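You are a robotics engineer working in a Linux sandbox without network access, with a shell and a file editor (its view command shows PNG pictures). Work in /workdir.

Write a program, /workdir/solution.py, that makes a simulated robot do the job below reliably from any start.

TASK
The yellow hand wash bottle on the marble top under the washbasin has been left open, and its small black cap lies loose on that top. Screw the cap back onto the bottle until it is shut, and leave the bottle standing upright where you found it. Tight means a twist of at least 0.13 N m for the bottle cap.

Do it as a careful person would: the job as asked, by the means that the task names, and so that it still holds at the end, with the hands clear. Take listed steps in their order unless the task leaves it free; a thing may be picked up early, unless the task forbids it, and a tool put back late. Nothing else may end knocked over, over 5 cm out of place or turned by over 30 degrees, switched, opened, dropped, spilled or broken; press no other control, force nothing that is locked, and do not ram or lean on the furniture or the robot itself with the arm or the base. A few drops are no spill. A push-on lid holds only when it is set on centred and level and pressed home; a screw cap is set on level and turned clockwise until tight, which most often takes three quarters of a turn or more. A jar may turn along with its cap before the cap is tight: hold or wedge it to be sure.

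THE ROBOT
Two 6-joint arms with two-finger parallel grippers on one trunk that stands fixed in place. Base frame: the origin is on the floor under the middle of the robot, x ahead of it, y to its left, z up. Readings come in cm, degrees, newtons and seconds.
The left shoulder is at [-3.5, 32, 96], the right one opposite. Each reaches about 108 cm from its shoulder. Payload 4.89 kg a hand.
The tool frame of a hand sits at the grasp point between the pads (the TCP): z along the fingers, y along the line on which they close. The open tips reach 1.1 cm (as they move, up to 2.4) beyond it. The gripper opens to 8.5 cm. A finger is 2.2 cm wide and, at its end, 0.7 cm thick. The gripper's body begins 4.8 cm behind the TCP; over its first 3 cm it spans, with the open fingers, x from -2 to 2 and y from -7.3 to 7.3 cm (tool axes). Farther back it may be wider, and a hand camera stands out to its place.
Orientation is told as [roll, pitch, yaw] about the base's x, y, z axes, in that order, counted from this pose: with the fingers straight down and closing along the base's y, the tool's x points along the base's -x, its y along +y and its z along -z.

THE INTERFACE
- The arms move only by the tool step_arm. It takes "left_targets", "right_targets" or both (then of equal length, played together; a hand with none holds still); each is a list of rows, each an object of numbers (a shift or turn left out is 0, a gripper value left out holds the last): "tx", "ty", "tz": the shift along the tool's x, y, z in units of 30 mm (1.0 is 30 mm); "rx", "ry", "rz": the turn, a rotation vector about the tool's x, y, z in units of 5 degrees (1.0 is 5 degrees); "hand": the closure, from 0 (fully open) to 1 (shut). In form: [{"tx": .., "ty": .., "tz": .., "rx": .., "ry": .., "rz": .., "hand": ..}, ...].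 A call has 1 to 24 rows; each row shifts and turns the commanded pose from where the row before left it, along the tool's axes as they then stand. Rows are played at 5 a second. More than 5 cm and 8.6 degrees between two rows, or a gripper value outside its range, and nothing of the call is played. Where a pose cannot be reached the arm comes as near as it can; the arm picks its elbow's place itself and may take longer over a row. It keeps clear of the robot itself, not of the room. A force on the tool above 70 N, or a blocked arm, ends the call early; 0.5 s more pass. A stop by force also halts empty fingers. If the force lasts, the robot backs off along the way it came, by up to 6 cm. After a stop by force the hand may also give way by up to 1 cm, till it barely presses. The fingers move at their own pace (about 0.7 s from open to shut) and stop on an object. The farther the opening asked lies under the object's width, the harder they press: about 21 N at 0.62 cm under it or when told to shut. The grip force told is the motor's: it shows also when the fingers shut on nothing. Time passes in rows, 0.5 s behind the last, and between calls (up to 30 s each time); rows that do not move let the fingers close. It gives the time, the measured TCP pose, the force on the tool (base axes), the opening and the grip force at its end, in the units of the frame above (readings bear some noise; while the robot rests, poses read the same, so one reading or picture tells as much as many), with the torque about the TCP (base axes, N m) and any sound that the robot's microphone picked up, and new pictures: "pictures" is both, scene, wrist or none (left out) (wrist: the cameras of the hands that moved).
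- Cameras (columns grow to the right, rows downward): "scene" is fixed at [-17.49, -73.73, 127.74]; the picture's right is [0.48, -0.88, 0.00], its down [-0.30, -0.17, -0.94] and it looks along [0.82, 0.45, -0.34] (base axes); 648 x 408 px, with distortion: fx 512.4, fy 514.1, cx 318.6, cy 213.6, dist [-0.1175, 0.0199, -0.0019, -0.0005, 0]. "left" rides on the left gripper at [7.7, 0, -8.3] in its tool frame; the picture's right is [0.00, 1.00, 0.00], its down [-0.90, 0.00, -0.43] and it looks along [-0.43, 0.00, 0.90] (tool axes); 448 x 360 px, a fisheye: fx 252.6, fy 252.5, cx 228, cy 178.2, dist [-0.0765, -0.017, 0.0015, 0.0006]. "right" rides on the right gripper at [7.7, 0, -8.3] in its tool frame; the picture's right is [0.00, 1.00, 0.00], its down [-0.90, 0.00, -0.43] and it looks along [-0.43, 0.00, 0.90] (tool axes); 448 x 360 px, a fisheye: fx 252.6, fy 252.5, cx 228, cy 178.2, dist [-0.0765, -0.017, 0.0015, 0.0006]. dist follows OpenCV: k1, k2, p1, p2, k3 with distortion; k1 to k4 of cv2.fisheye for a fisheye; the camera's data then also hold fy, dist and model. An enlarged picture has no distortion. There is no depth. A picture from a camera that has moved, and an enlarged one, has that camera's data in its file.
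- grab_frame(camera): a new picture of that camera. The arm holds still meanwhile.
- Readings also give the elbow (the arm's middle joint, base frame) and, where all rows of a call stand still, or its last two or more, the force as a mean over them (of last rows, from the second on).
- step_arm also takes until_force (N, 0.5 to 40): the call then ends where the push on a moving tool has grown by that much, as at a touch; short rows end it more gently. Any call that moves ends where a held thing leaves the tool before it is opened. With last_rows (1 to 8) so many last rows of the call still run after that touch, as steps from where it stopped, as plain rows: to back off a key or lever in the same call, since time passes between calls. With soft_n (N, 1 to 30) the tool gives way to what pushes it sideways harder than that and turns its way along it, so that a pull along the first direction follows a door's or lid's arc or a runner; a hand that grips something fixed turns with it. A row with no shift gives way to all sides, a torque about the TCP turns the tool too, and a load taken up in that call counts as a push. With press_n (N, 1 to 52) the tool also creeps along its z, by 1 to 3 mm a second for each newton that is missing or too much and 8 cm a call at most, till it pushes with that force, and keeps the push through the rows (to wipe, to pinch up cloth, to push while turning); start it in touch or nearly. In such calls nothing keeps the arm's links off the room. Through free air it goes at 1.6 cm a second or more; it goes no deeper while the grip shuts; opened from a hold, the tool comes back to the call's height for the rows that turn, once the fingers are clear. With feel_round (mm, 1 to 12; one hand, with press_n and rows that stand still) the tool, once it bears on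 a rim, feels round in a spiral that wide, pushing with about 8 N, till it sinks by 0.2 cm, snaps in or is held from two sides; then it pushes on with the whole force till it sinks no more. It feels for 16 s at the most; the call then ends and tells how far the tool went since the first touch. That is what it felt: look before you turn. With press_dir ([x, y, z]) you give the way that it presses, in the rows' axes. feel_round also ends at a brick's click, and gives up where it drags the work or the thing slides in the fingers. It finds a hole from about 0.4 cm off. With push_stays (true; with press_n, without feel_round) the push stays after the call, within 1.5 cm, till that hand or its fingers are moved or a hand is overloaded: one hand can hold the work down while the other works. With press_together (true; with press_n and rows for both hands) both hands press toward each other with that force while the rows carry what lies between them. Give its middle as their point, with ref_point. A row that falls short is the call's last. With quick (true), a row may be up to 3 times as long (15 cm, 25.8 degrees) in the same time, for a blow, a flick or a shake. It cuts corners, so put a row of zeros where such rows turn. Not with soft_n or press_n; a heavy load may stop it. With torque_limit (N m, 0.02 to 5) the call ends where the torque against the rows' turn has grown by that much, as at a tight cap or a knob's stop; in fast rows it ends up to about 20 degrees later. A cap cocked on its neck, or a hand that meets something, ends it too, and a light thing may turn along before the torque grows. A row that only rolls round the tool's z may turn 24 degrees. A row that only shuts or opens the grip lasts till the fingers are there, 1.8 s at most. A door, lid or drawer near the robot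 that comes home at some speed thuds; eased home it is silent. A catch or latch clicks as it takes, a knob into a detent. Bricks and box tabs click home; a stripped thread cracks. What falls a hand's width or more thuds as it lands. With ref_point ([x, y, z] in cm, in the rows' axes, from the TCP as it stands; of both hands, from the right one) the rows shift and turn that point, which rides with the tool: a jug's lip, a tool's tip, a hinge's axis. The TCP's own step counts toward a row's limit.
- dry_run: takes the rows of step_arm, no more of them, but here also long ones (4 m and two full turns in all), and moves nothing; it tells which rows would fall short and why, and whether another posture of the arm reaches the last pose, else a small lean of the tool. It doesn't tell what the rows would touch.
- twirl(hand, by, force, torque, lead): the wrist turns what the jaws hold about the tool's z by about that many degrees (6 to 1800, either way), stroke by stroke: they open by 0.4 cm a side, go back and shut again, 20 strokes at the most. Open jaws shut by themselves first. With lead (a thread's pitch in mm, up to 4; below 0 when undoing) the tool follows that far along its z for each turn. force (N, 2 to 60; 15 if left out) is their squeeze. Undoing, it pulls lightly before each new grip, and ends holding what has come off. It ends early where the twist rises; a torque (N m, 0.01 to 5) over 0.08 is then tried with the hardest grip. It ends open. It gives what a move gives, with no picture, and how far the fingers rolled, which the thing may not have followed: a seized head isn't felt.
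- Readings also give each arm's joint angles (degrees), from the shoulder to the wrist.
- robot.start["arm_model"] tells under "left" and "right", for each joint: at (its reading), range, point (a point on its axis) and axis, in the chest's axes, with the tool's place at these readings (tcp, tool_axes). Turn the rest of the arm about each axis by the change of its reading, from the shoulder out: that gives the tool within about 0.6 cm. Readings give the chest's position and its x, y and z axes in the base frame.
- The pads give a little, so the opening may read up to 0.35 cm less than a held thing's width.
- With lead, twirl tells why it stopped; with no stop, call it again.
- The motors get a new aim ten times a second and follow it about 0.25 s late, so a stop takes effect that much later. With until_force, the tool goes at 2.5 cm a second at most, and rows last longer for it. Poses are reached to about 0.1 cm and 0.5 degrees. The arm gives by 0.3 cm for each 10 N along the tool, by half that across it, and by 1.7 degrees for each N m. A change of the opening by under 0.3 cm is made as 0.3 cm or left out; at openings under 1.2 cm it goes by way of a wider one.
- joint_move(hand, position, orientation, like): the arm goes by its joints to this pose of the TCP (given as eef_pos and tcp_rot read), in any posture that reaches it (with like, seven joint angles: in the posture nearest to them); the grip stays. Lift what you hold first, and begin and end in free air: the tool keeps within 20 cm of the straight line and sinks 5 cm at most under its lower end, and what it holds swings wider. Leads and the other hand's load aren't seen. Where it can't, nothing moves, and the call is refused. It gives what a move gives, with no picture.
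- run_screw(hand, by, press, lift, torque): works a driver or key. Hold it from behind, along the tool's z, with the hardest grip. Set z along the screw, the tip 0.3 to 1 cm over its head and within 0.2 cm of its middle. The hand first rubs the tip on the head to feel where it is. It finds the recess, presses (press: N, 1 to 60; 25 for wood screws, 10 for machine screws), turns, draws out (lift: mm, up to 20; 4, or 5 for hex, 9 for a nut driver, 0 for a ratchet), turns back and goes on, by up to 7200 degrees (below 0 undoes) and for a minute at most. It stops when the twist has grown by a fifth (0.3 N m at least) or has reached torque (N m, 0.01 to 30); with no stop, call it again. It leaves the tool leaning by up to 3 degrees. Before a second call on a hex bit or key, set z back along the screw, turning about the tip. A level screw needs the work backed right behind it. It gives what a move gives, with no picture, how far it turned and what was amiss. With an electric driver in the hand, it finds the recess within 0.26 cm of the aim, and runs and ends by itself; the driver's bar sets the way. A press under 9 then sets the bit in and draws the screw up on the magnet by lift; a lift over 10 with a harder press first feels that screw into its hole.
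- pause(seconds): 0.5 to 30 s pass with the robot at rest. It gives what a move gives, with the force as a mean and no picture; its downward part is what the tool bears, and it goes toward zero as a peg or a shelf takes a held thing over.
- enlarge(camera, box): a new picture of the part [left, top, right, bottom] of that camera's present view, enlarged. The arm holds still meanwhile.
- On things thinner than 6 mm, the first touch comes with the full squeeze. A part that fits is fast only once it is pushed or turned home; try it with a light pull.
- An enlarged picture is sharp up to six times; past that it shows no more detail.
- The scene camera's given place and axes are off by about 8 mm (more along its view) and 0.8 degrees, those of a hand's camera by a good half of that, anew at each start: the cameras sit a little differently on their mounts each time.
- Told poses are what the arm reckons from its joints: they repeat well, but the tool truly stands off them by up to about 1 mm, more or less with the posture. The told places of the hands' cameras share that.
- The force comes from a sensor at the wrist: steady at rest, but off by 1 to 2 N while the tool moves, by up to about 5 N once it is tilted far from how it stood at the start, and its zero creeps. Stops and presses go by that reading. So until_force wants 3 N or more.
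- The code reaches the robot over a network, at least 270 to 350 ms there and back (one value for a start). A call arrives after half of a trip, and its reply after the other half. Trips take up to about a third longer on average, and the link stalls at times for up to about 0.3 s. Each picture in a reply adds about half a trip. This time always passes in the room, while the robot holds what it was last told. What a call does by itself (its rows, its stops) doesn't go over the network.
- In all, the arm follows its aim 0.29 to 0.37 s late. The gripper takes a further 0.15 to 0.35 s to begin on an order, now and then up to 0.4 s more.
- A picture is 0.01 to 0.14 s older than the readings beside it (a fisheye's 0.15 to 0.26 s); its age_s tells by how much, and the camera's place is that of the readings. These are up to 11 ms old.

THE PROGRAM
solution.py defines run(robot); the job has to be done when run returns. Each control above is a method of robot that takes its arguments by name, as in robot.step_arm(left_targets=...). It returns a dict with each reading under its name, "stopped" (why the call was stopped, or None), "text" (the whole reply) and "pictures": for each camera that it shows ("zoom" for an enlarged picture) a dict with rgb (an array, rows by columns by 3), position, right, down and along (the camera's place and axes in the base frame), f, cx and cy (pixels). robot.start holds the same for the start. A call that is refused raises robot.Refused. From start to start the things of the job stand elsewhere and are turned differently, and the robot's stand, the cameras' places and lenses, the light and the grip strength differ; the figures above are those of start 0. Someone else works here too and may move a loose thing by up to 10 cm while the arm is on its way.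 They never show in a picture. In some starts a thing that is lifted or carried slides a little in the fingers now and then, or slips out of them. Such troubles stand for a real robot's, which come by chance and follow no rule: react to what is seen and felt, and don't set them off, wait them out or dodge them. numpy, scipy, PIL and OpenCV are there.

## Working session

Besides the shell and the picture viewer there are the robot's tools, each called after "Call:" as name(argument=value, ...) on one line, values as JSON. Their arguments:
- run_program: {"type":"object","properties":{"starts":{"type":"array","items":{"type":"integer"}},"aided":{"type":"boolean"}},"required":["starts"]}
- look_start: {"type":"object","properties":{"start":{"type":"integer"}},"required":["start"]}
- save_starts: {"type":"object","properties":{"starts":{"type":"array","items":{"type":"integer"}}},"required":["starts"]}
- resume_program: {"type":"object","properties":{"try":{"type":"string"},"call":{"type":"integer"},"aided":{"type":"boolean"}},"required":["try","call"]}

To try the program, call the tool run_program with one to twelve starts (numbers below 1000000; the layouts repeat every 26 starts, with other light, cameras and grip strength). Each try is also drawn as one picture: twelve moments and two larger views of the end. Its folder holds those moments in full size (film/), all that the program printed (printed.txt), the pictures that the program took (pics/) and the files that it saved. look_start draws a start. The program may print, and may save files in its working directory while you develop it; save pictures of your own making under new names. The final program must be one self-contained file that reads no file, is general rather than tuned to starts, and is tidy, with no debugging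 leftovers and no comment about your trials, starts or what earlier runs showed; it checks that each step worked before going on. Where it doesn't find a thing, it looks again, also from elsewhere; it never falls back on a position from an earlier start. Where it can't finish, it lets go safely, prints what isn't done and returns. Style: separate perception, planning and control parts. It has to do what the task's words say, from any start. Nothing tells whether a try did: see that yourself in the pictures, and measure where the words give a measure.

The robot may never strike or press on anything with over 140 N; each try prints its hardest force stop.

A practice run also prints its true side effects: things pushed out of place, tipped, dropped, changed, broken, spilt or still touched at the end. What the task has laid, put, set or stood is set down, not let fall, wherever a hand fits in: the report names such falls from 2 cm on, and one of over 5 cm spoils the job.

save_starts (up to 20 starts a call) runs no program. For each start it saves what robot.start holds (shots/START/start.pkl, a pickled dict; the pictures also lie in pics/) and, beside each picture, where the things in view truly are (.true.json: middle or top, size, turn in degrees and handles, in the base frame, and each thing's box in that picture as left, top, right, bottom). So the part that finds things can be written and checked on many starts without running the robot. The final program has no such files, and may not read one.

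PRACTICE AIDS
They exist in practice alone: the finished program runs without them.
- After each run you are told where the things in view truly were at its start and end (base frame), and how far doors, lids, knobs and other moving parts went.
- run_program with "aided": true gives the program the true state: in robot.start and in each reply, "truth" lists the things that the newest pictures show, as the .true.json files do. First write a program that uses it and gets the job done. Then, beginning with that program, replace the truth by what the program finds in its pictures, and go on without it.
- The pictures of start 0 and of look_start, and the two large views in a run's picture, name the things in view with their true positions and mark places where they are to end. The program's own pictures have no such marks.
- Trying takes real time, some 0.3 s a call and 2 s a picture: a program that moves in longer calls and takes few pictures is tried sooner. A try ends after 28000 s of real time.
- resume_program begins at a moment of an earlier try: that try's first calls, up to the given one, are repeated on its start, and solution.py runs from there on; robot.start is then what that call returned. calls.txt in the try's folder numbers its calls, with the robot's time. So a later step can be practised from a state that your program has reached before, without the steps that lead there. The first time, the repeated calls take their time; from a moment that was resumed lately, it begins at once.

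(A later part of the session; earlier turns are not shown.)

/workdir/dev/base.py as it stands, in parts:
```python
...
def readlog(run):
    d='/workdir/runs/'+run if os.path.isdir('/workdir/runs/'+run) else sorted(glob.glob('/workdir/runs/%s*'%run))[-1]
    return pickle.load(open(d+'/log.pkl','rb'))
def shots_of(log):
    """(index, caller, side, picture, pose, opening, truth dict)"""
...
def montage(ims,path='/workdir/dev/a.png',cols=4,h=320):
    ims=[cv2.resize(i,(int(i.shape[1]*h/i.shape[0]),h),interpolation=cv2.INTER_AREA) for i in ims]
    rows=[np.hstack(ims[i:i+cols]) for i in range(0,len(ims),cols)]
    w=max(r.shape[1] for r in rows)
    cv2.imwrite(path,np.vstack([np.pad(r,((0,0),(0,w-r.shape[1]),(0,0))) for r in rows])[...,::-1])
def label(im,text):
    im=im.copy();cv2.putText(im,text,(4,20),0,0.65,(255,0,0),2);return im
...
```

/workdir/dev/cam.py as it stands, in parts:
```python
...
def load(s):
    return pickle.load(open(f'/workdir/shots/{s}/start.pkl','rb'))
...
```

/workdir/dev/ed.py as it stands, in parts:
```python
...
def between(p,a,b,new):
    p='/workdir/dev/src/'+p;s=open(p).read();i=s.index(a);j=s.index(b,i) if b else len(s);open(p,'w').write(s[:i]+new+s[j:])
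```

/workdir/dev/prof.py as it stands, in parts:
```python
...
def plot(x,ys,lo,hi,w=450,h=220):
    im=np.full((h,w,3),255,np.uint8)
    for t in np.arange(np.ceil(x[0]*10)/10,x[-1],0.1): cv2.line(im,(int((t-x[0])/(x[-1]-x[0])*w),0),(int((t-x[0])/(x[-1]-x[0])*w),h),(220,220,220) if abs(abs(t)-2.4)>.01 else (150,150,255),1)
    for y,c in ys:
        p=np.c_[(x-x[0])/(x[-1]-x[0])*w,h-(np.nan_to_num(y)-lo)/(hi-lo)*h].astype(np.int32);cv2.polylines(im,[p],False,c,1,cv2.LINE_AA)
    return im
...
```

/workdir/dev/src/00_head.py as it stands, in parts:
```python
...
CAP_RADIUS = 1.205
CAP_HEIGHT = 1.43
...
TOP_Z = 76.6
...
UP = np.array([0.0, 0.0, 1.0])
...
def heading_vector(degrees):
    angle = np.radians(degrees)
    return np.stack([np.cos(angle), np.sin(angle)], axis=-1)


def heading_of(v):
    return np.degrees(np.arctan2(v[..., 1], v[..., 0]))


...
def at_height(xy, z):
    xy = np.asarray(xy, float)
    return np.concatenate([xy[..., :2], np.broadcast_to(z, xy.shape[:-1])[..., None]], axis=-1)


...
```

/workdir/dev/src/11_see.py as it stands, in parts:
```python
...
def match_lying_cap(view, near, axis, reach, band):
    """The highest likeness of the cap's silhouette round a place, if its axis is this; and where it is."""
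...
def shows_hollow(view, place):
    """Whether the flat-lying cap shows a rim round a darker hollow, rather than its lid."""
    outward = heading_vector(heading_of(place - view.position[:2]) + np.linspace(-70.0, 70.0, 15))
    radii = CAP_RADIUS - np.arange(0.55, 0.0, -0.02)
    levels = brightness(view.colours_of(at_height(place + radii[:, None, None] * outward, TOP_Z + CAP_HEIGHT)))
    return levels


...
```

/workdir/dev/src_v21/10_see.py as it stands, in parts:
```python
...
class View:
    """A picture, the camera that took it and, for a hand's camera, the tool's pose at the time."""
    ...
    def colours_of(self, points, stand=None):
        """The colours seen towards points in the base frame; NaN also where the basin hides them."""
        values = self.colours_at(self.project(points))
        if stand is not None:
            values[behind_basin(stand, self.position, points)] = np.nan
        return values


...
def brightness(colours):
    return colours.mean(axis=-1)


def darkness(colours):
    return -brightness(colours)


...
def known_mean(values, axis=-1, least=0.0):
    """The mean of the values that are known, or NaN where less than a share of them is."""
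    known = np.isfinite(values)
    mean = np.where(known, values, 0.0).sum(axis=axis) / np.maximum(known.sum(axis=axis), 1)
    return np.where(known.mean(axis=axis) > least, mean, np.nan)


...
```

```bash
cd /workdir; sed -n 230,490p dev/src/40_job.py; cat dev/logger.py dev/toss.py; cat dev/base.py
```

```text
        hand.move(raised(hand.aim, 1.5), speed=2.0)
        self.held_cap()

    def lay_cap_down(self, near):
        """Puts the cap back on the top, if the capper still has it, and lets go."""
        hand = self.capper
        if CAP_WIDTHS[0] < hand.opening < CAP_WIDTHS[1]:
            for spot in [*cap_spots(self.stand, self.bottle, near)[:1], near]:
                yaws = plan_cap_grip(hand.model, Obstacles(self.stand, self.bottle), spot)
                if yaws is not None:
                    self.lower_cap(make_pose([*spot, CAP_GRIP_Z], yaws[1]))
                    self.cap = spot
                    break
            else:
                raise Impasse("there is no place to lay the cap down")
        hand.back_off(PINCH_OPENING, 3.0)

    def lower_cap(self, pose):
        """Takes the held cap to a pose on the top, feeling for the top over the last bit."""
        self.travel(self.capper, raised(pose, 2.5), margin=0.9, speed=LOADED_SPEED)
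        self.capper.move(raised(pose, 0.8), speed=3.0)
        if not self.capper.feel(raised(pose, -1.0), force=3.0):
            raise Setback("the cap did not meet the top")

    # ---------------------------------------- righting a fallen cap

    def right_cap(self):
        """Moves and turns the cap, if need be, until it stands lid up where it can be taken from above."""
        hand, laid_axis = self.capper, UP
        self.park(self.holder)
        hand.set_opening(PINCH_OPENING)
        obstacles = Obstacles(self.stand, self.bottle)
        for _ in range(6):
            axis = self.inspect_cap()
            if axis[2] > 0.5 and plan_cap_grip(hand.model, obstacles, self.cap) is not None:
                return
            if axis[:2] @ laid_axis[:2] < 0.0:
                axis = -axis
            for spot in cap_spots(self.stand, self.bottle, self.cap):
                if move := plan_cap_move(hand.model, obstacles, self.cap, axis, spot):
                    break
            else:
                raise Impasse("the cap lies where it cannot be taken")
            take, lay, laid_axis = move
            self.shift_cap(take, lay)
            self.cap = spot
        raise Setback("the cap does not come to stand upright")

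    def inspect_cap(self):
        """Looks at the cap from close by, brings its place up to date and tells its axis."""
        hand = self.capper
        pose = plan_cap_look(hand.model, Obstacles(self.stand, self.bottle), self.cap)
        if pose is None:
            raise Impasse("the cap lies where it cannot be looked at")
        self.travel(hand, pose)
        found = examine_cap(hand.close_up(CAP, at_height(self.cap, TOP_Z), 1.8), self.cap)
        if found is None:
            raise Setback("the cap is no longer where it was")
        self.cap, axis = found
        return axis

    def shift_cap(self, take, lay):
        """Takes the cap in one pose and lays it down in another."""
        hand = self.capper
        self.travel(hand, advanced(take, -3.5))
        try:
            if hand.feel(take, speed=1.5):
                raise Setback("the fingers met something on the way to the cap")
            hand.grip(CAP_WIDTHS[0], 3.0, gently=True)
            self.cap = None
            hand.move(raised(hand.aim, 2.5), speed=3.0)
            self.lower_cap(lay)
        finally:
            hand.back_off(PINCH_OPENING, 3.5)

    # ---------------------------------------- setting the cap on

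    def measure_neck(self):
        """Finds the bottle's axis to a fraction of a mm, looking down its flanks from three sides."""
        hand = self.capper
        self.look_at(BOTTLE)
        if not can_screw_at(hand.model, self.stand, self.bottle, least=0.3):
            raise Setback("the bottle stands where the cap cannot be turned")
        views = []
        for yaw in bottle_viewing_yaws(hand.model, self.stand, self.bottle):
            self.travel(hand, make_pose([*self.bottle, NECK_LOOK_Z], yaw))
            views.append(hand.close_up(BOTTLE, at_height(self.bottle, TOP_Z), 0.7))
        axis = measure_bottle(views, self.bottle)
        if axis is None:
            raise Setback("the bottle's neck could not be measured")
        self.bottle = axis
        self.home = axis if self.home is None else self.home
        return axis

    def held_cap(self):
        """From the TCP to the foot of the cap, as the capper's camera now shows it between the fingers."""
        hand = self.capper
        view = hand.close_up(CAP, hand.pose[:3] - CAP_BELOW_TCP * UP, 1.0)
        offset = measure_held_cap(view, self.stand) if hand.opening > CAP_WIDTHS[0] else None
        if offset is None or abs(offset[0]) > 0.8 or abs(offset[2] - CAP_BELOW_TCP) > 0.8:
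            raise Setback("the cap has slipped in the fingers")
        return view.tool @ offset

    def set_cap_on(self):
        """Lowers the cap onto the neck, trying again a little aside until it drops over it."""
        hand = self.capper
        yaw = min(bottle_viewing_yaws(hand.model, self.stand, self.bottle), key=lambda yaw: abs(yaw - hand.aim[5]))
        self.travel(hand, make_pose([*self.bottle, NECK_LOOK_Z], yaw), speed=LOADED_SPEED)
        self.check_bottle()
        offset, misses = self.held_cap(), []
        for _ in range(14):
            hand.settle(make_pose(at_height(self.bottle + next_try(misses), NECK_TOP_Z + 0.5) - offset, yaw))
            if not hand.feel(raised(hand.aim, -0.5 - CAP_DROP - 0.7)):
                raise Setback("the cap did not meet the neck")
            offset = self.held_cap()
            foot = hand.pose[:3] + offset
            if foot[2] < NECK_TOP_Z - 0.6 * CAP_DROP:
                self.bottle, self.cap_is_on, self.turned = foot[:2], True, 0.0
                return
            misses.append(foot[:2] - self.bottle)
            hand.move(raised(hand.aim, 0.6), speed=3.0)
        raise Setback("the cap did not drop over the neck")

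    # ---------------------------------------- tightening

    def tighten(self):
        """Starts the thread, takes the bottle to where the holder can grip it, and screws the cap tight."""
        capper, holder = self.capper, self.holder
        if not CAP_WIDTHS[0] < capper.opening < CAP_WIDTHS[1]:
            self.return_to_bottle()
        try:
            self.start_thread()
            spot = plan_holding_spot(holder.model, capper.model, self.stand, self.bottle)
            if spot is None:
                raise Setback("there is no place where both hands can work on the bottle")
            if spot is not self.bottle:
                self.haul(plan_track(self.stand, self.bottle, spot))
                self.grip_cap_afresh(capper.aim[5])
            self.screw_home()
        finally:
            capper.back_off(PINCH_OPENING, 3.0)

    def return_to_bottle(self):
        """Brings the capper back over the capped bottle after it has had to let go."""
        capper = self.capper
        self.park(self.holder)
        if not can_screw_at(capper.model, self.stand, self.bottle, STAYING_GAP):
            spot = plan_holding_spot(self.holder.model, capper.model, self.stand, self.bottle)
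            if spot is None:
                raise Setback("there is no place where both hands can work on the bottle")
            self.carry_bottle(spot)
        self.measure_neck()

    def grip_cap_afresh(self, yaw):
        """Grips the cap on the bottle from above, centred and at the right height."""
        hand = self.capper
        height = NECK_TOP_Z - CAP_DROP - THREAD_PITCH * min(self.turned / 360.0, 1.0) + CAP_BELOW_TCP
        hand.set_opening(PINCH_OPENING)
        hand.move(make_pose([*self.bottle, hand.aim[2]], yaw))
        if hand.feel(make_pose([*self.bottle, height], yaw), speed=2.0):
            raise Setback("the fingers met something on the way down to the cap")
        hand.set_opening(0.0)
        if not CAP_WIDTHS[0] < hand.opening < CAP_WIDTHS[1]:
            self.cap_is_on = False
            raise Setback("the cap is not on the bottle")

    def start_thread(self):
        """Gives the cap its first half turn, pressing down so that the bottle stays still."""
        hand = self.capper
        turn = max(180.0 - self.turned, 0.0)
        self.grip_cap_afresh(hand.model.bearing(self.bottle) + turn / 2)
        if turn > 0:
            end = shifted(hand.aim, -UP * THREAD_PITCH * turn / 360.0, -turn)
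            if hand.play(subdivide([hand.aim, end], 1.0, 8.0)[1:], press_n=9.0):
                raise Setback("the cap jammed as it was turned")
            self.turned += turn
            hand.move(raised(hand.aim, 0.2), speed=1.0)

    def screw_home(self):
        """Holds the bottle with the other hand and turns the cap until it is tight."""
        capper, holder = self.capper, self.holder
        hold = plan_hold(holder.model, capper.model, self.stand, self.bottle, least=0.3)
        if hold is None:
            raise Setback("the bottle cannot be held where it stands")
        holder.set_opening(HOLD_OPENING)
        self.travel(holder, advanced(hold, -7.0))
        try:
            if holder.feel(hold, force=6.0, speed=2.4):
                raise Setback("the holding hand met something on its way in")
            holder.grip(*BODY_WIDTHS)
            self.turned += capper.twirl(450.0, AIMED_TORQUE)
            torque = self.final_twist()
            if torque < TIGHT_TORQUE:
                raise Setback(f"the cap takes only {torque:.2f} N m")
        finally:
            capper.set_opening(PINCH_OPENING)
            holder.back_off(HOLD_OPENING, 7.0)

    def final_twist(self):
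        """Turns the cap on degree by degree and tells the greatest twist that it stood at rest."""
        hand = self.capper
        free, torques = hand.twist(), []
        hand.grip(*CAP_WIDTHS)
        while len(torques) < 15 and max(torques, default=0.0) < AIMED_TORQUE:
            hand.play([shifted(hand.aim, turn=-1.0)])
            torques.append(hand.twist() - free)
        return max(torques)

    # ---------------------------------------- moving the bottle

    def carry_bottle(self, goal):
        """Takes the bottle by its top to another place, until it is seen standing there."""
        hand = self.capper
        for _ in range(3):
            self.look_at(BOTTLE)
            if np.linalg.norm(self.bottle - goal) < 1.0:
                return
            track = plan_track(self.stand, self.bottle, goal, self.cap)
            grip = None if track is None else plan_carry(hand.model, Obstacles(self.stand, cap=self.cap), track)
            if grip is None:
                raise Setback("the bottle cannot be carried from where it stands")
            self.travel(hand, advanced(grip, -4.0))
            self.check_bottle()
            self.home = self.bottle if self.home is None else self.home
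            try:
                if hand.feel(grip, speed=2.4):
                    raise Setback("the fingers met something on the way to the bottle")
                hand.grip(*NECK_OR_CAP_WIDTHS)
                self.haul(track)
            finally:
                hand.back_off(PINCH_OPENING, 4.0)
        raise Setback("the bottle does not stay where it is put")

    def haul(self, track):
        """Lifts the gripped bottle a little, takes it along the track and sets it down."""
        hand = self.capper
        start = hand.aim
        poses = [shifted(start, at_height(xy - track[0], CARRY_LIFT)) for xy in track]
        for way in (poses, poses[::-1]):
            try:
                hand.move(way[0], speed=2.0)
                hand.move(*way[1:], speed=LOADED_SPEED)
            finally:
                self.bottle = track[0] + (hand.pose - start)[:2]
                is_held = hand.opening > NECK_OR_CAP_WIDTHS[0]
                is_down = not is_held or hand.feel(raised(hand.aim, -CARRY_LIFT - 1.0), force=3.0)
            if is_down and way is poses:
                return
        raise Setback("the bottle found nothing to stand on and was taken back")


def run(robot):
    Job(robot).do()


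# ---- development logging
import pickle, sys, traceback
np.set_printoptions(suppress=True, precision=3, linewidth=200)
class Logged:
    def __init__(s, robot):
        s.r = robot; s.start = robot.start; s.Refused = robot.Refused; s.log = [('start', {}, 'start', robot.start)]; s.last = {}; s.rel = {}
    def __getattr__(s, name):
        f = getattr(s.r, name)
        def call(**k):
            r = f(**k)
            fr = sys._getframe(1); names = []
            while fr and len(names) < 8:
                names.append(fr.f_code.co_name); fr = fr.f_back
            s.log.append((name, k, '<'.join(names), r))
            for t in r.get('truth') or []:
                if t['name'] in ('hand wash bottle', 'bottle cap') and 'tilt' in t:
                    now = np.array([*t['centre'], t['tilt']]); old = s.last.get(t['name'])
                    held = [h for h in ('left', 'right') if 1.5 < r.get(h + '_gripper_width', 9) < 2.8 and r[h + '_finger_force'] > 5]
                    if held:
                        h = held[0]; ax = Rotation.from_euler("xyz", r[h + "_tcp_rot"], degrees=True).as_matrix() @ FINGERS_DOWN
                        rel = np.array([*((now[:3] - r[h + '_eef_pos']) @ ax), t['tilt'] / 10]); o = s.rel.get(t['name'])
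                        if np.hypot(*(now[:2] - r[h + '_eef_pos'][:2])) < 3:
                            if o is None: s.rel[t['name']] = rel
                            elif ('cap' in t['name'] or 'haul' in names) and (np.abs(rel - o)[[2, 3]].max() > 0.17 or np.abs(rel - o).max() > 0.27):
                                print('      INHAND', len(s.log) - 1, r.get('time_s'), t['name'][-3:], rel.round(2), names[3:5]); s.rel[t['name']] = rel
                            s.last[t['name']] = now
                            continue
                    elif 'left_gripper_width' in r: s.rel = {}
                    if old is None or np.abs(now - old).max() > 0.25:
                        print('      TRUTH', len(s.log) - 1, r.get('time_s'), t['name'][-3:], t['centre'], t['yaw'], t['tilt'])
                    s.last[t['name']] = now
            if r.get('stopped') and 'until_force' not in k: print('      STOP', len(s.log) - 1, r['stopped'][:150])
            for l in r.get('text', '').split('\n'):
                if l.startswith('heard') or 'out of reach' in l: print('      SAID', len(s.log) - 1, l[:170])
            return r
        return call
def _wrap(owner, name, show):
    f = owner[name] if isinstance(owner, dict) else getattr(owner, name)
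    def g(*a, **k):
        r = f(*a, **k); t = show(r, *a)
        if t is not None: print(' ', len(_L.log) - 1, name, *t)
        return r
    owner.__setitem__(name, g) if isinstance(owner, dict) else setattr(owner, name, g)
def _true(name):
    return next((np.array(v[:3]) for k, v in _L.last.items() if k.endswith(name)), np.zeros(3))
_G = globals()
_wrap(_G, 'plan_work', lambda r, arms, st, b, c: (r and (r.capper, st.to_own(b).round(1), st.to_own(r.capping_spot).round(1), st.to_own(r.holding_spot).round(1)) or (None, st.to_own(b), st.to_own(c))) if _L.__dict__.setdefault('lp', None) != (_L.__dict__.__setitem__('lp', r and (r.capper, r.capping_spot is b)) or _L.lp) or r is None else None)
_wrap(_G, 'fit_mount', lambda r, s: ('cap', r[0].round(2), 'mount', r[1].round(2), round(r[2], 3)))
_wrap(_G, 'measure_bottle', lambda r, v, n: (r, _true('wash bottle')[:2]))
_wrap(_G, 'measure_held_cap', lambda r, v, st: (r if r is None else r.round(2), 'z %.2f' % (v.tcp[2] - r[2] - NECK_TOP_Z) if r is not None else ''))
_wrap(Job, 'final_twist', lambda r, job: (round(r, 3), 'turned', round(job.turned), 'grips', job.capper.reading('finger_force'), job.holder.reading('finger_force')))
_wrap(Job, 'glance', lambda r, job, v: None if len(r) == (1 if job.cap_is_on else 2) and np.linalg.norm(job.bottle - _true('wash bottle')[:2]) < 0.5 else ([x.name for x in r], job.bottle, job.cap))
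_run = run
def run(robot):
    global _L
    L = _L = Logged(robot)
    try: _run(L)
    except RuntimeError as e: print(e)
    except Exception: traceback.print_exc(file=sys.stdout)
    finally:
        pickle.dump(L.log, open('log.pkl', 'wb'))
        print('calls', len(L.log), 'time', max(x[3].get('time_s', 0) for x in L.log))

_wrap(_G, 'examine_cap', lambda r, v, n: (r, 'true', _L.last.get('bottle cap')))
_wrap(Job, 'shift_cap', lambda r, j, a, b: ('lean', np.hypot(*a[3:5]).round(), np.hypot(*b[3:5]).round(), 'yaw', (b[5] - a[5]).round()))

# ---- development only: put the cap down badly once, so as to practise the righting
_set = Job.set_cap_on
def _toss(job):
    if getattr(job, 'tossed', 0) >= TOSSES: return _set(job)
    job.tossed = getattr(job, 'tossed', 0) + 1
    h = job.capper; rng = np.random.default_rng(int(abs(job.robot.start['pictures']['left']['rgb'].astype(int).sum())) + job.tossed)
    ob = Obstacles(job.stand, job.bottle); here = h.aim[:2].copy()
    h.feel(raised(h.aim, -2.5)); h.back_off(PINCH_OPENING, 3.0); job.cap = here
    axis = UP
    for turn in range(rng.choice(TURNS)):
        for _ in range(40):
            spot = cap_spots(job.stand, job.bottle, here)[0] + rng.uniform(-7, 7, 2) * SPREAD
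            if not job.stand.has_room(spot, 2.0, 1.6) or np.linalg.norm(spot - job.bottle) < 5: continue
            if move := plan_cap_move(h.model, ob, job.cap, -axis, spot): break
        print('TOSS to', job.stand.to_own(spot).round(1))
        job.shift_cap(*move[:2]); job.cap = spot
        if DATA:
            try: job.search(CAP)
            except Setback as e: print('SEARCH', e)
            job.park(job.holder); job.cap = spot
        a = job.inspect_cap(); axis = a if a @ move[2] < 0 else -a
        if abs(move[2][2]) > 0.7: break
    if DATA: job.sight_cap(CAP_LOOK_Z, job.cap_yaws()[1]); raise RuntimeError('done')
    raise Setback('tossed')
Job.set_cap_on = _toss
TOSSES, TURNS, SPREAD, DATA = 1, [2], 0.0, True
import sys,glob,time,os,pickle; sys.path.insert(0,'/workdir/dev')
from cam import load,truth,room
exec(''.join(open(f).read() for f in sorted(glob.glob('/workdir/dev/src/[0-3]*.py'))))
np.set_printoptions(suppress=True,precision=2,linewidth=220)
SHOTS=sorted((int(s) for s in os.listdir('/workdir/shots') if s.isdigit()),key=lambda s:(s%26,s))
def true_stand(s):
    R,o=room(s%26);return Washstand((o+R@[15.56,19.34,0])[:2],heading_of(R[:,0]))
def start_views(d):
    sp=[]
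    for side in ('left','right'):
        A=ArmModel(d,side);sp.append(A.spheres(np.array([*d[side+'_eef_pos'],0,0,0.]),8.5)[0])
    sp=np.vstack(sp);vs=[]
    for k in ('scene','left','right'):
        v=View(d['pictures'][k]);v.mask_spheres(sp);vs.append(v)
    return vs
def readlog(run):
    d='/workdir/runs/'+run if os.path.isdir('/workdir/runs/'+run) else sorted(glob.glob('/workdir/runs/%s*'%run))[-1]
    return pickle.load(open(d+'/log.pkl','rb'))
def shots_of(log):
    """(index, caller, side, picture, pose, opening, truth dict)"""
    out=[];last=log[0][3];tr={}
    for i,(name,k,who,r) in enumerate(log):
        if 'left_tcp_rot' in r: last=r
        for t in r.get('truth') or []:
            if t['name'] in ('hand wash bottle', 'bottle cap'): tr={**tr,('cap' if 'cap' in t['name'] else 'bottle'):t}
        if name in('grab_frame','enlarge'):
            side=k['camera'];p=r['pictures']['zoom' if name=='enlarge' else side]
            if side=='scene': out.append(dict(i=i,who=who,side=side,p=p,view=View(p),truth=tr,name=name));continue
            ax=Rotation.from_euler('xyz',last[side+'_tcp_rot'],degrees=True).as_matrix()@FINGERS_DOWN
            pose=pose_from_axes(last[side+'_eef_pos'],ax,0.)
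            out.append(dict(i=i,who=who,side=side,p=p,pose=pose,opening=last[side+'_gripper_width'],view=View(p,pose),truth=tr,name=name))
    return out
def montage(ims,path='/workdir/dev/a.png',cols=4,h=320):
    ims=[cv2.resize(i,(int(i.shape[1]*h/i.shape[0]),h),interpolation=cv2.INTER_AREA) for i in ims]
    rows=[np.hstack(ims[i:i+cols]) for i in range(0,len(ims),cols)]
    w=max(r.shape[1] for r in rows)
    cv2.imwrite(path,np.vstack([np.pad(r,((0,0),(0,w-r.shape[1]),(0,0))) for r in rows])[...,::-1])
def label(im,text):
    im=im.copy();cv2.putText(im,text,(4,20),0,0.65,(255,0,0),2);return im
def draw(im,pts,col,r=1):
    for u in pts:
        if np.isfinite(u).all(): cv2.circle(im,(int(u[0]*16),int(u[1]*16)),16*r,col,-1,cv2.LINE_AA,4)
    return im
```

```bash
cd /workdir; ls runs | tail -30; cat > dev/q.py <<'E'
exec(open('/workdir/dev/base.py').read())
ims=[];items=[]
for run in sorted(glob.glob('/workdir/runs/02[1-3]*')):
    name=os.path.basename(run)
    if not os.path.exists(run+'/log.pkl'): continue
    log=readlog(name)
    for s in shots_of(log):
        if s['name']=='enlarge' and ('inspect_cap' in s['who'] or 'sight_cap' in s['who']) and 'cap' in s['truth']:
            t=s['truth']['cap']
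            items.append((name,s['i'],s['who'].split('<')[2],t['tilt'],np.array(t['centre']),s['p'],s['pose']))
pickle.dump(items,open('/workdir/dev/capshots.pkl','wb'))
print(len(items))
for it in items:
    if it[3]>150 or (it[2]=='inspect_cap' and it[3]<20): 
        print(it[:5],it[6].round(1)); ims.append(label(it[5]['rgb'],'%s %d t%d'%(it[0][:3]+it[0][9:],it[1],it[3])))
montage(ims,cols=6,h=260)
E
python dev/q.py
```

```text
019_start2
019_start3
019_start4
019_start5
019_start6
019_start7
020_start2
020_start3
020_start5
020_start6
021_start0
021_start1
021_start10
021_start11
021_start12
021_start13
021_start4
021_start7
021_start8
021_start9
022_start27
022_start28
022_start32
022_start37
023_start26
023_start34
023_start38
023_start53
023_start54
023_start58
191
('021_start4', 82, 'fetch_and_set_cap', 180, array([59.9, -3.2, 77.3])) [ 60.4  -3.7  81.3   0.    0.  -28.7]
('021_start4', 223, 'fetch_and_set_cap', 180, array([60.6, -2. , 77.3])) [60.6 -2.4 81.3 -0.1  0.  24.8]
('021_start4', 256, 'fetch_and_set_cap', 180, array([55.8, -0.5, 77.3])) [56.2 -1.2 81.4 -0.   0.1  8.6]
('021_start4', 441, 'fetch_and_set_cap', 180, array([55.7, -0.8, 77.3])) [ 56.1  -1.4  81.3   0.    0.  -29. ]
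('021_start4', 580, 'fetch_and_set_cap', 180, array([55.7, -0.8, 77.3])) [ 56.1  -1.4  81.3   0.2  -0.  -29.1]
('021_start4', 719, 'fetch_and_set_cap', 180, array([55.7, -0.9, 77.3])) [ 56.2  -1.4  81.3   0.4   0.  -29.2]
('021_start4', 898, 'fetch_and_set_cap', 180, array([55.7, -0.8, 77.3])) [ 56.3  -1.4  81.3   0.    0.2 -29.3]
('022_start37', 90, '_toss', 180, array([59.2,  5.2, 77.3])) [59.2  5.6 82.6  0.   0.4 49.2]
('022_start37', 96, '_toss', 180, array([59.2,  5.2, 77.3])) [ 59.3   5.2  81.2  -0.    0.1 -37.7]
('023_start26', 122, '_toss', 180, array([ 41.4, -44. ,  77.3])) [ 41.2 -43.8  82.6  -0.1  -0.    9.4]
('023_start34', 107, '_toss', 180, array([66.1,  1.8, 77.3])) [65.7  1.  82.4 11.7 -9.3 50.7]
('023_start38', 106, '_toss', 176, array([56.4, 23.9, 77.4])) [56.4 23.9 82.6  0.3  0.1 55.9]
('023_start38', 137, '_toss', 176, array([53.7, 30.7, 77.4])) [ 52.5  29.9  82.4   9.6 -11.7  39.4]
('023_start53', 93, '_toss', 180, array([62.8,  6.9, 77.3])) [61.7  6.2 82.4 12.2 -8.8 54.2]
('023_start53', 108, '_toss', 180, array([65.7,  6.2, 77.3])) [64.9  4.8 82.4 13.2 -6.9 62.9]
('023_start53', 123, '_toss', 180, array([65.6,  4.7, 77.3])) [64.9  3.2 82.4 13.6 -6.5 64.5]
('023_start53', 138, '_toss', 180, array([60.6,  9.5, 77.3])) [ 59.4   8.4  82.4  10.8 -10.3  45.6]
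('023_start54', 166, '_toss', 180, array([71. , -2. , 77.3])) [71.  -1.8 82.6 -0.1  0.2 25.9]
('023_start58', 105, '_toss', 180, array([ 40.2, -50.5,  77.3])) [ 38.7 -50.6  82.4   4.4 -14.1  17.7]
```

View /workdir/dev/a.png

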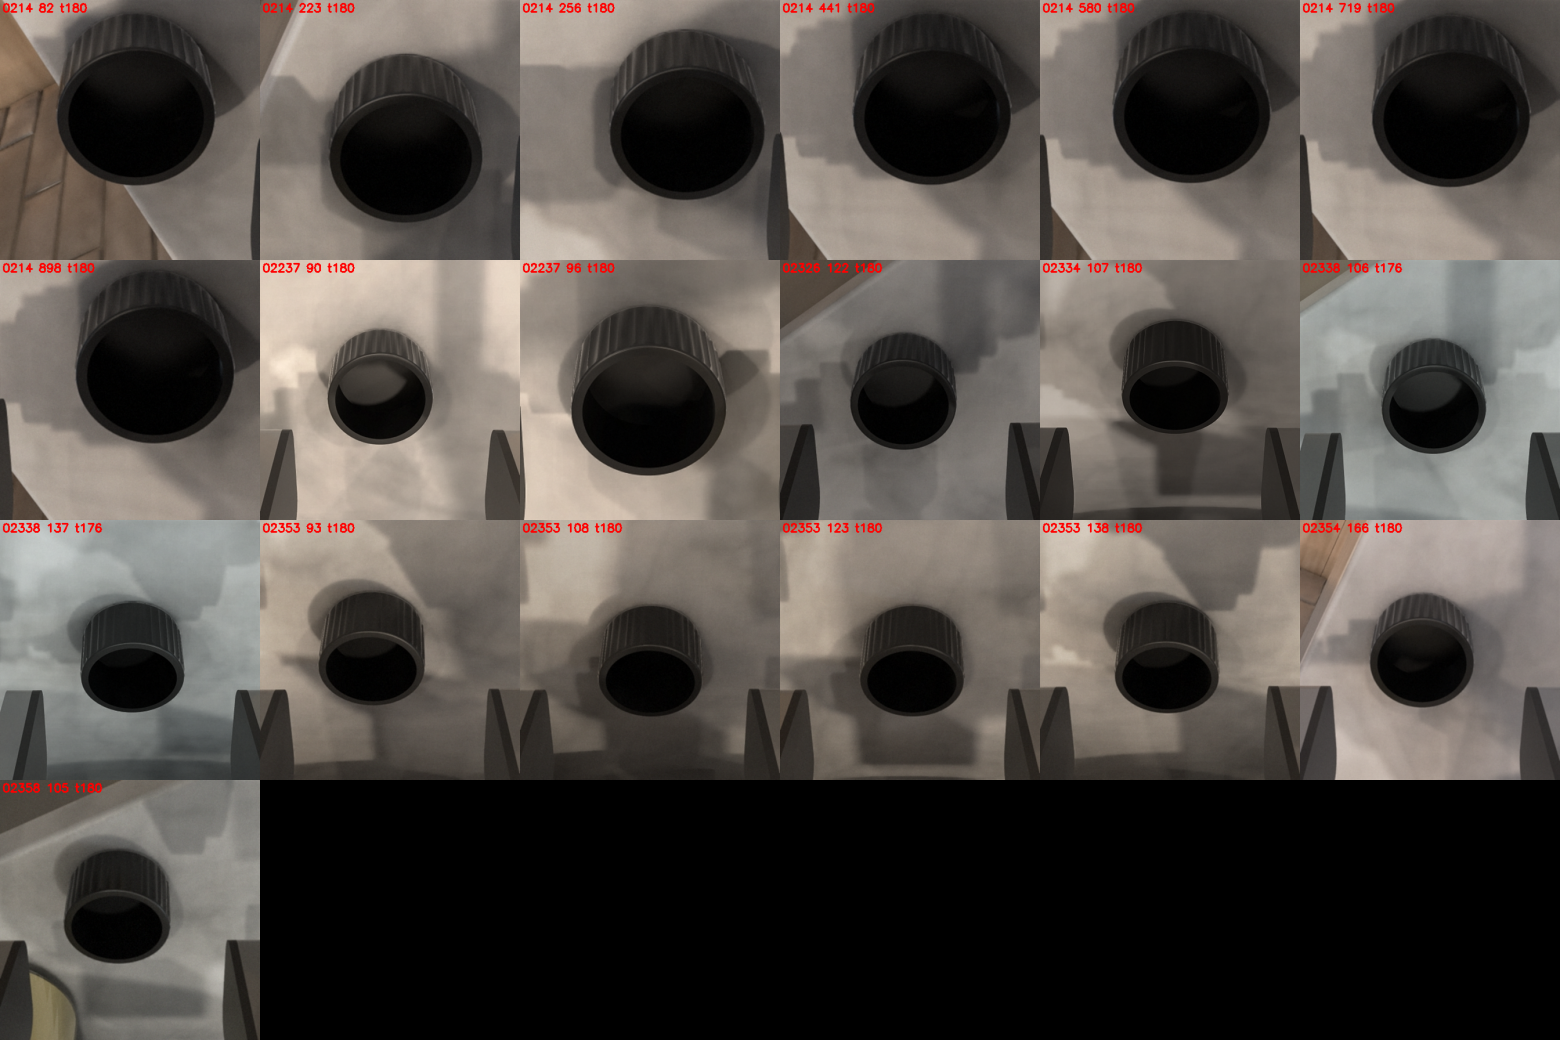

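```bash
cd /workdir; cat > dev/q.py <<'E'
exec(open('/workdir/dev/base.py').read())
items=pickle.load(open('/workdir/dev/capshots.pkl','rb'))
def hollow(view, place):
    outward = heading_vector(heading_of(place - view.position[:2]) + np.linspace(-70.0, 70.0, 15))
    radii = CAP_RADIUS - np.arange(0.55, -0.2, -0.02)
    levels = brightness(view.colours_of(at_height(place + radii[:, None, None] * outward, TOP_Z + CAP_HEIGHT)))
    return levels
import matplotlib; matplotlib.use('Agg'); import matplotlib.pyplot as plt
fig,ax=plt.subplots(1,2,figsize=(16,8))
for it in items:
    if 20<it[3]<150: continue
    v=View(it[5],it[6])
    if it[6][2]>85: continue
    sc,pl=match_lying_cap(v,match_lying_cap(v,it[4][:2],UP,2.4,0.4)[1],UP,0.4,0.1)
    L=np.nanmedian(hollow(v,pl),axis=1)
    ax[int(it[3]>90)].plot(CAP_RADIUS - np.arange(0.55, -0.2, -0.02),L)
plt.savefig('dev/a.png')
E
python dev/q.py
```

```text
Traceback (most recent call last):
  File "/workdir/dev/q.py", line 8, in <module>
    import matplotlib; matplotlib.use('Agg'); import matplotlib.pyplot as plt
    ^^^^^^^^^^^^^^^^^
ModuleNotFoundError: No module named 'matplotlib'
```

View /workdir/dev/a.png

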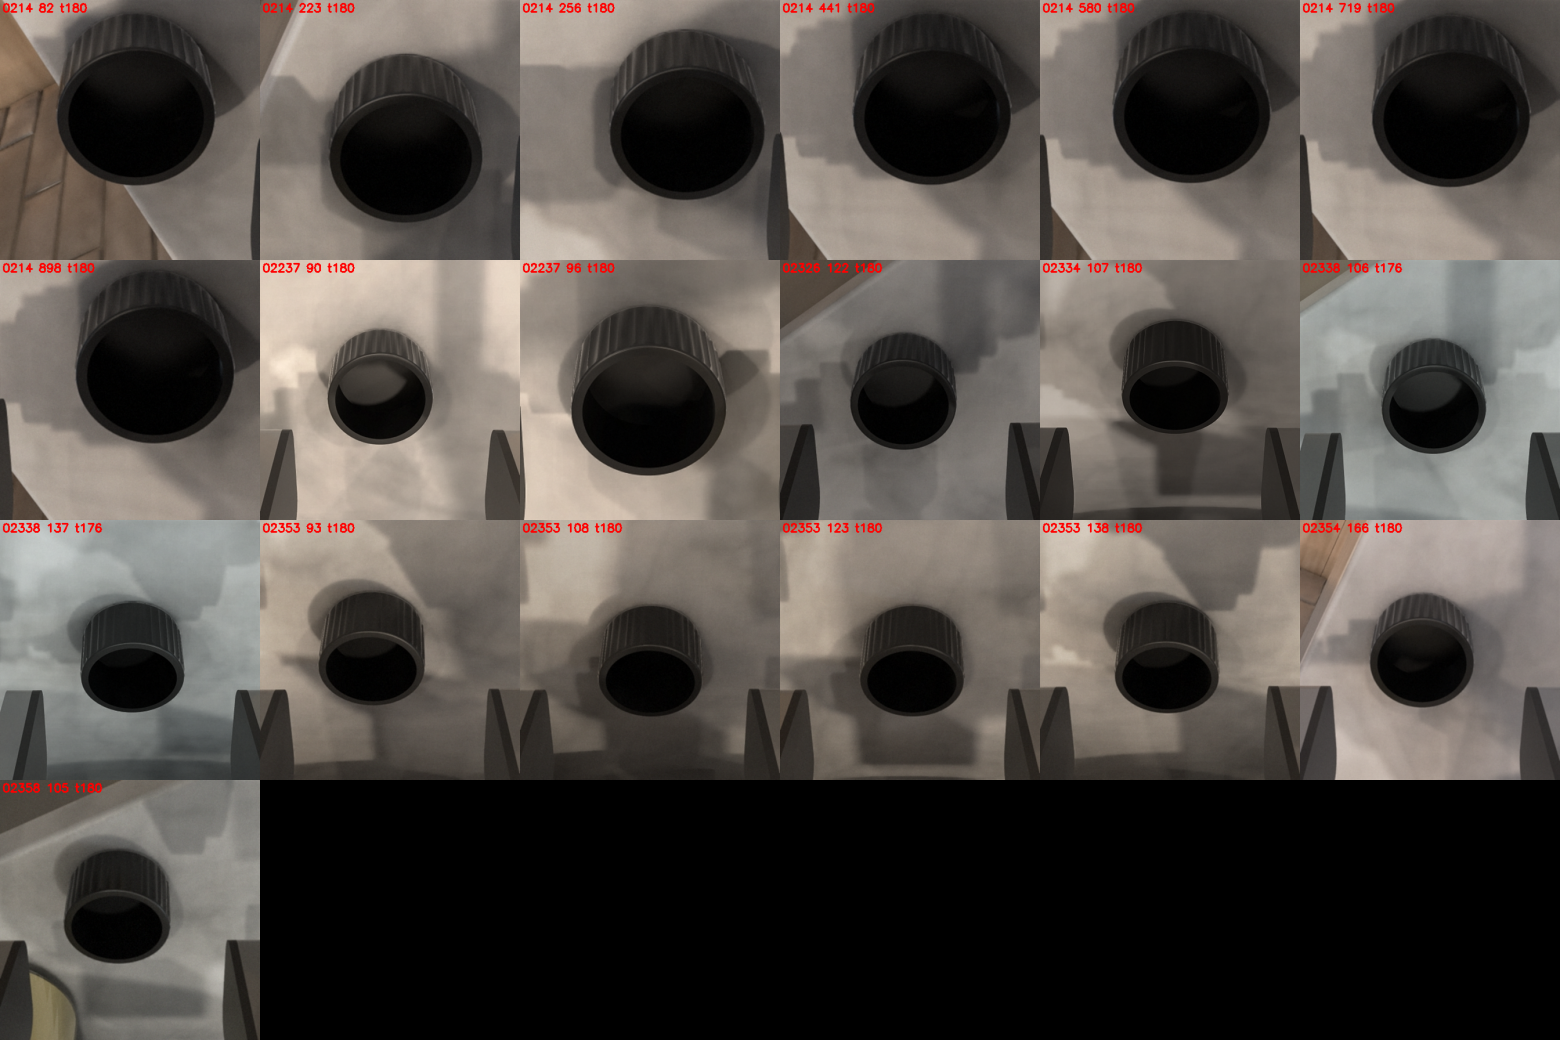

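```bash
cd /workdir; cat > dev/q.py <<'E'
exec(open('/workdir/dev/base.py').read())
items=pickle.load(open('/workdir/dev/capshots.pkl','rb'))
res=[];ims=[]
for it in items:
    if 20<it[3]<150: continue
    v=View(it[5],it[6])
    if it[6][2]>85: continue
    sc,place=match_lying_cap(v,match_lying_cap(v,it[4][:2],UP,2.4,0.4)[1],UP,0.4,0.1)
    away=heading_vector(heading_of(place - v.position[:2]) + np.linspace(-50.0, 50.0, 21))
    face=np.nanmedian(brightness(v.colours_of(at_height(place+0.65*CAP_RADIUS*away,TOP_Z+CAP_HEIGHT))))
    wall=np.nanmedian(brightness(v.colours_of(at_height(place-CAP_RADIUS*away,TOP_Z+CAP_HEIGHT/2))))
    res.append((it[3],face-wall,face,wall,sc))
    if it[3]<20: ims.append((face-wall,label(it[5]['rgb'],'%.2f'%(face-wall))))
res=np.array(res)
print(res[res[:,0]>90]); u=res[res[:,0]<20]; print(len(u)); print(np.sort(u[:,1])); print(u[:,2].min(),u[:,4].min())
ims.sort(key=lambda x:x[0]); montage([i for _,i in ims[:6]+ims[-6:]],cols=6,h=260)
E
python dev/q.py
```

```text
[[180.    -1.71   2.25   3.96   0.86]
 [180.    -1.78   2.25   4.03   0.92]
 [180.    -1.77   2.26   4.03   0.88]
 [180.    -1.47   2.22   3.69   0.91]
 [180.    -1.49   2.2    3.69   0.9 ]
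 [180.    -1.58   2.21   3.79   0.87]
 [180.    -1.53   2.22   3.75   0.86]
 [180.    -1.67   2.67   4.33   0.97]
 [180.    -1.66   2.31   3.97   0.91]
 [180.    -1.46   2.25   3.71   0.99]
 [180.    -1.2    2.3    3.49   0.99]
 [176.    -1.52   2.46   3.98   0.94]
 [176.    -1.38   2.38   3.76   0.99]
 [180.    -1.43   2.29   3.71   0.96]
 [180.    -1.25   2.4    3.65   0.93]
 [180.    -1.31   2.33   3.65   0.96]
 [180.    -1.35   2.31   3.67   0.99]
 [180.    -1.83   2.35   4.18   0.96]
 [180.    -1.27   2.35   3.62   0.96]]
97
[-0.56 -0.54 -0.53 -0.5  -0.5  -0.49 -0.49 -0.47 -0.45 -0.45 -0.44 -0.44 -0.44 -0.44 -0.44 -0.43 -0.42 -0.41 -0.41 -0.4  -0.39 -0.36 -0.36 -0.35 -0.35 -0.34 -0.34 -0.34 -0.33 -0.33 -0.32 -0.32 -0.32 -0.3  -0.3  -0.29
 -0.29 -0.28 -0.25 -0.24 -0.21 -0.19 -0.19 -0.16 -0.15 -0.15 -0.15 -0.14 -0.13 -0.12 -0.12 -0.12 -0.12 -0.11 -0.1  -0.09 -0.09 -0.09 -0.08 -0.06 -0.06 -0.05 -0.04 -0.04 -0.03 -0.03 -0.02 -0.02 -0.01 -0.   -0.   -0.
 -0.    0.    0.    0.    0.01  0.01  0.02  0.03  0.03  0.05  0.05  0.07  0.08  0.08  0.09  0.1   0.1   0.11  0.14  0.16  0.18  0.24  0.25  0.28  0.29]
3.26696515083313 0.6598753333091736
```

```bash
cd /workdir; cat > dev/q2.py <<'E'
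exec(open('/workdir/dev/ed.py').read())
between('11_see.py','def shows_hollow','def measure_held_cap','''def shows_hollow(view, place):
    """Whether the upper face of the cap is far darker than its wall, as its hollow is and its lid is not."""
    away = CAP_RADIUS * heading_vector(heading_of(place - view.position[:2]) + np.linspace(-50.0, 50.0, 21))
    face = view.colours_of(at_height(place + 0.65 * away, TOP_Z + CAP_HEIGHT))
    wall = view.colours_of(at_height(place - away, TOP_Z + CAP_HEIGHT / 2))
    return known_mean(darkness(face - wall)) > 0.85


def examine_cap(view, near):
    """Where the cap lies and its axis from the open end to the lid (either way, on its side); or None."""
    matches = []
    for axis in [UP, *at_height(heading_vector(np.arange(0.0, 180.0, 10.0)), 0.0)]:
        rough = match_lying_cap(view, near, axis, 2.4, 0.4)[1]
        matches.append((*match_lying_cap(view, rough, axis, 0.4, 0.1), axis))
    score, place, axis = max(matches, key=lambda match: match[0])
    if score < 0.5:
        return None
    return place, -UP if axis is UP and shows_hollow(view, place) else axis


''')
E
cat dev/ed.py; python dev/q2.py; grep -n "def measure_held_cap" -B3 dev/src/11_see.py
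cat > dev/q.py <<'E'
exec(open('/workdir/dev/base.py').read())
items=pickle.load(open('/workdir/dev/capshots.pkl','rb'))
from multiprocessing import Pool
def f(it):
    v=View(it[5],it[6]); near=it[4][:2]+[0.3,-0.2]; m=[];t=time.time()
    for axis in [UP, *at_height(heading_vector(np.arange(0.0, 180.0, 10.0)), 0.0)]:
        rough = match_lying_cap(v, near, axis, 2.4, 0.4)[1]
        m.append(match_lying_cap(v, rough, axis, 0.4, 0.1)[0])
    r=examine_cap(v,near)
    return it[3],it[6][2],m[0],max(m[1:]),np.nan if r is None else r[1][2],(time.time()-t)/2
R=np.array(Pool(8).map(f,items))
for nm,sel in (('up close',(R[:,0]<20)&(R[:,1]<85)),('up far',(R[:,0]<20)&(R[:,1]>85)),('side',abs(R[:,0]-90)<40),('down',R[:,0]>150)):
    r=R[sel];print(nm,len(r),'margin',np.sort(r[:,2]-r[:,3])[[0,1,2,3,-3,-2,-1]],'best',np.sort(r[:,2:4].max(1))[:4],np.unique(r[:,4],return_counts=True),r[:,5].mean())
E
python dev/q.py; nproc
```

```text
def sub(p,a,b,n=1):
    p='/workdir/dev/src/'+p;s=open(p).read();assert s.count(a)==n,(p,a,s.count(a));open(p,'w').write(s.replace(a,b))
def between(p,a,b,new):
    p='/workdir/dev/src/'+p;s=open(p).read();i=s.index(a);j=s.index(b,i) if b else len(s);open(p,'w').write(s[:i]+new+s[j:])
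188-    return place, -UP if axis is UP and shows_hollow(view, place) else axis
189-
190-
191:def measure_held_cap(view, stand):
up close 97 margin [-0.13 -0.09 -0.08 -0.05  0.18  0.21  0.23] best [0.72 0.72 0.77 0.79] (array([0., 1.]), array([ 7, 90])) 2.270975806049465
up far 63 margin [0.1  0.1  0.12 0.12 0.36 0.39 0.4 ] best [0.67 0.7  0.7  0.7 ] (array([1.]), array([63])) 1.8744137552049425
side 12 margin [-0.49 -0.48 -0.45 -0.4  -0.18 -0.17 -0.16] best [0.73 0.8  0.82 0.89] (array([0.]), array([12])) 2.3688185612360635
down 19 margin [0.   0.02 0.03 0.04 0.12 0.14 0.14] best [0.86 0.87 0.88 0.88] (array([-1.]), array([19])) 2.383641839027405
2
```

```bash
cd /workdir; cat > dev/q.py <<'E'
exec(open('/workdir/dev/base.py').read())
items=pickle.load(open('/workdir/dev/capshots.pkl','rb'))
from multiprocessing import Pool
def f(it):
    if it[6][2]>85 or 20<it[3]<150: return 9,None
    v=View(it[5],it[6]); near=it[4][:2]+[0.3,-0.2]; m=[];t=time.time()
    for axis in [UP, *at_height(heading_vector(np.arange(0.0, 180.0, 20.0)), 0.0)]:
        rough = match_lying_cap(v, near, axis, 1.2, 0.4)[1]
        m.append(match_lying_cap(v, rough, axis, 0.4, 0.1)[0])
    return m[0]-max(m[1:]),label(it[5]['rgb'],'%.2f %.2f %s'%(m[0],max(m[1:]),it[2][:6]))
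R=Pool(2).map(f,items)
R.sort(key=lambda r:r[0]); montage([r[1] for r in R[:18]],cols=6,h=260)
E
python dev/q.py
```

```text
(no output)
```

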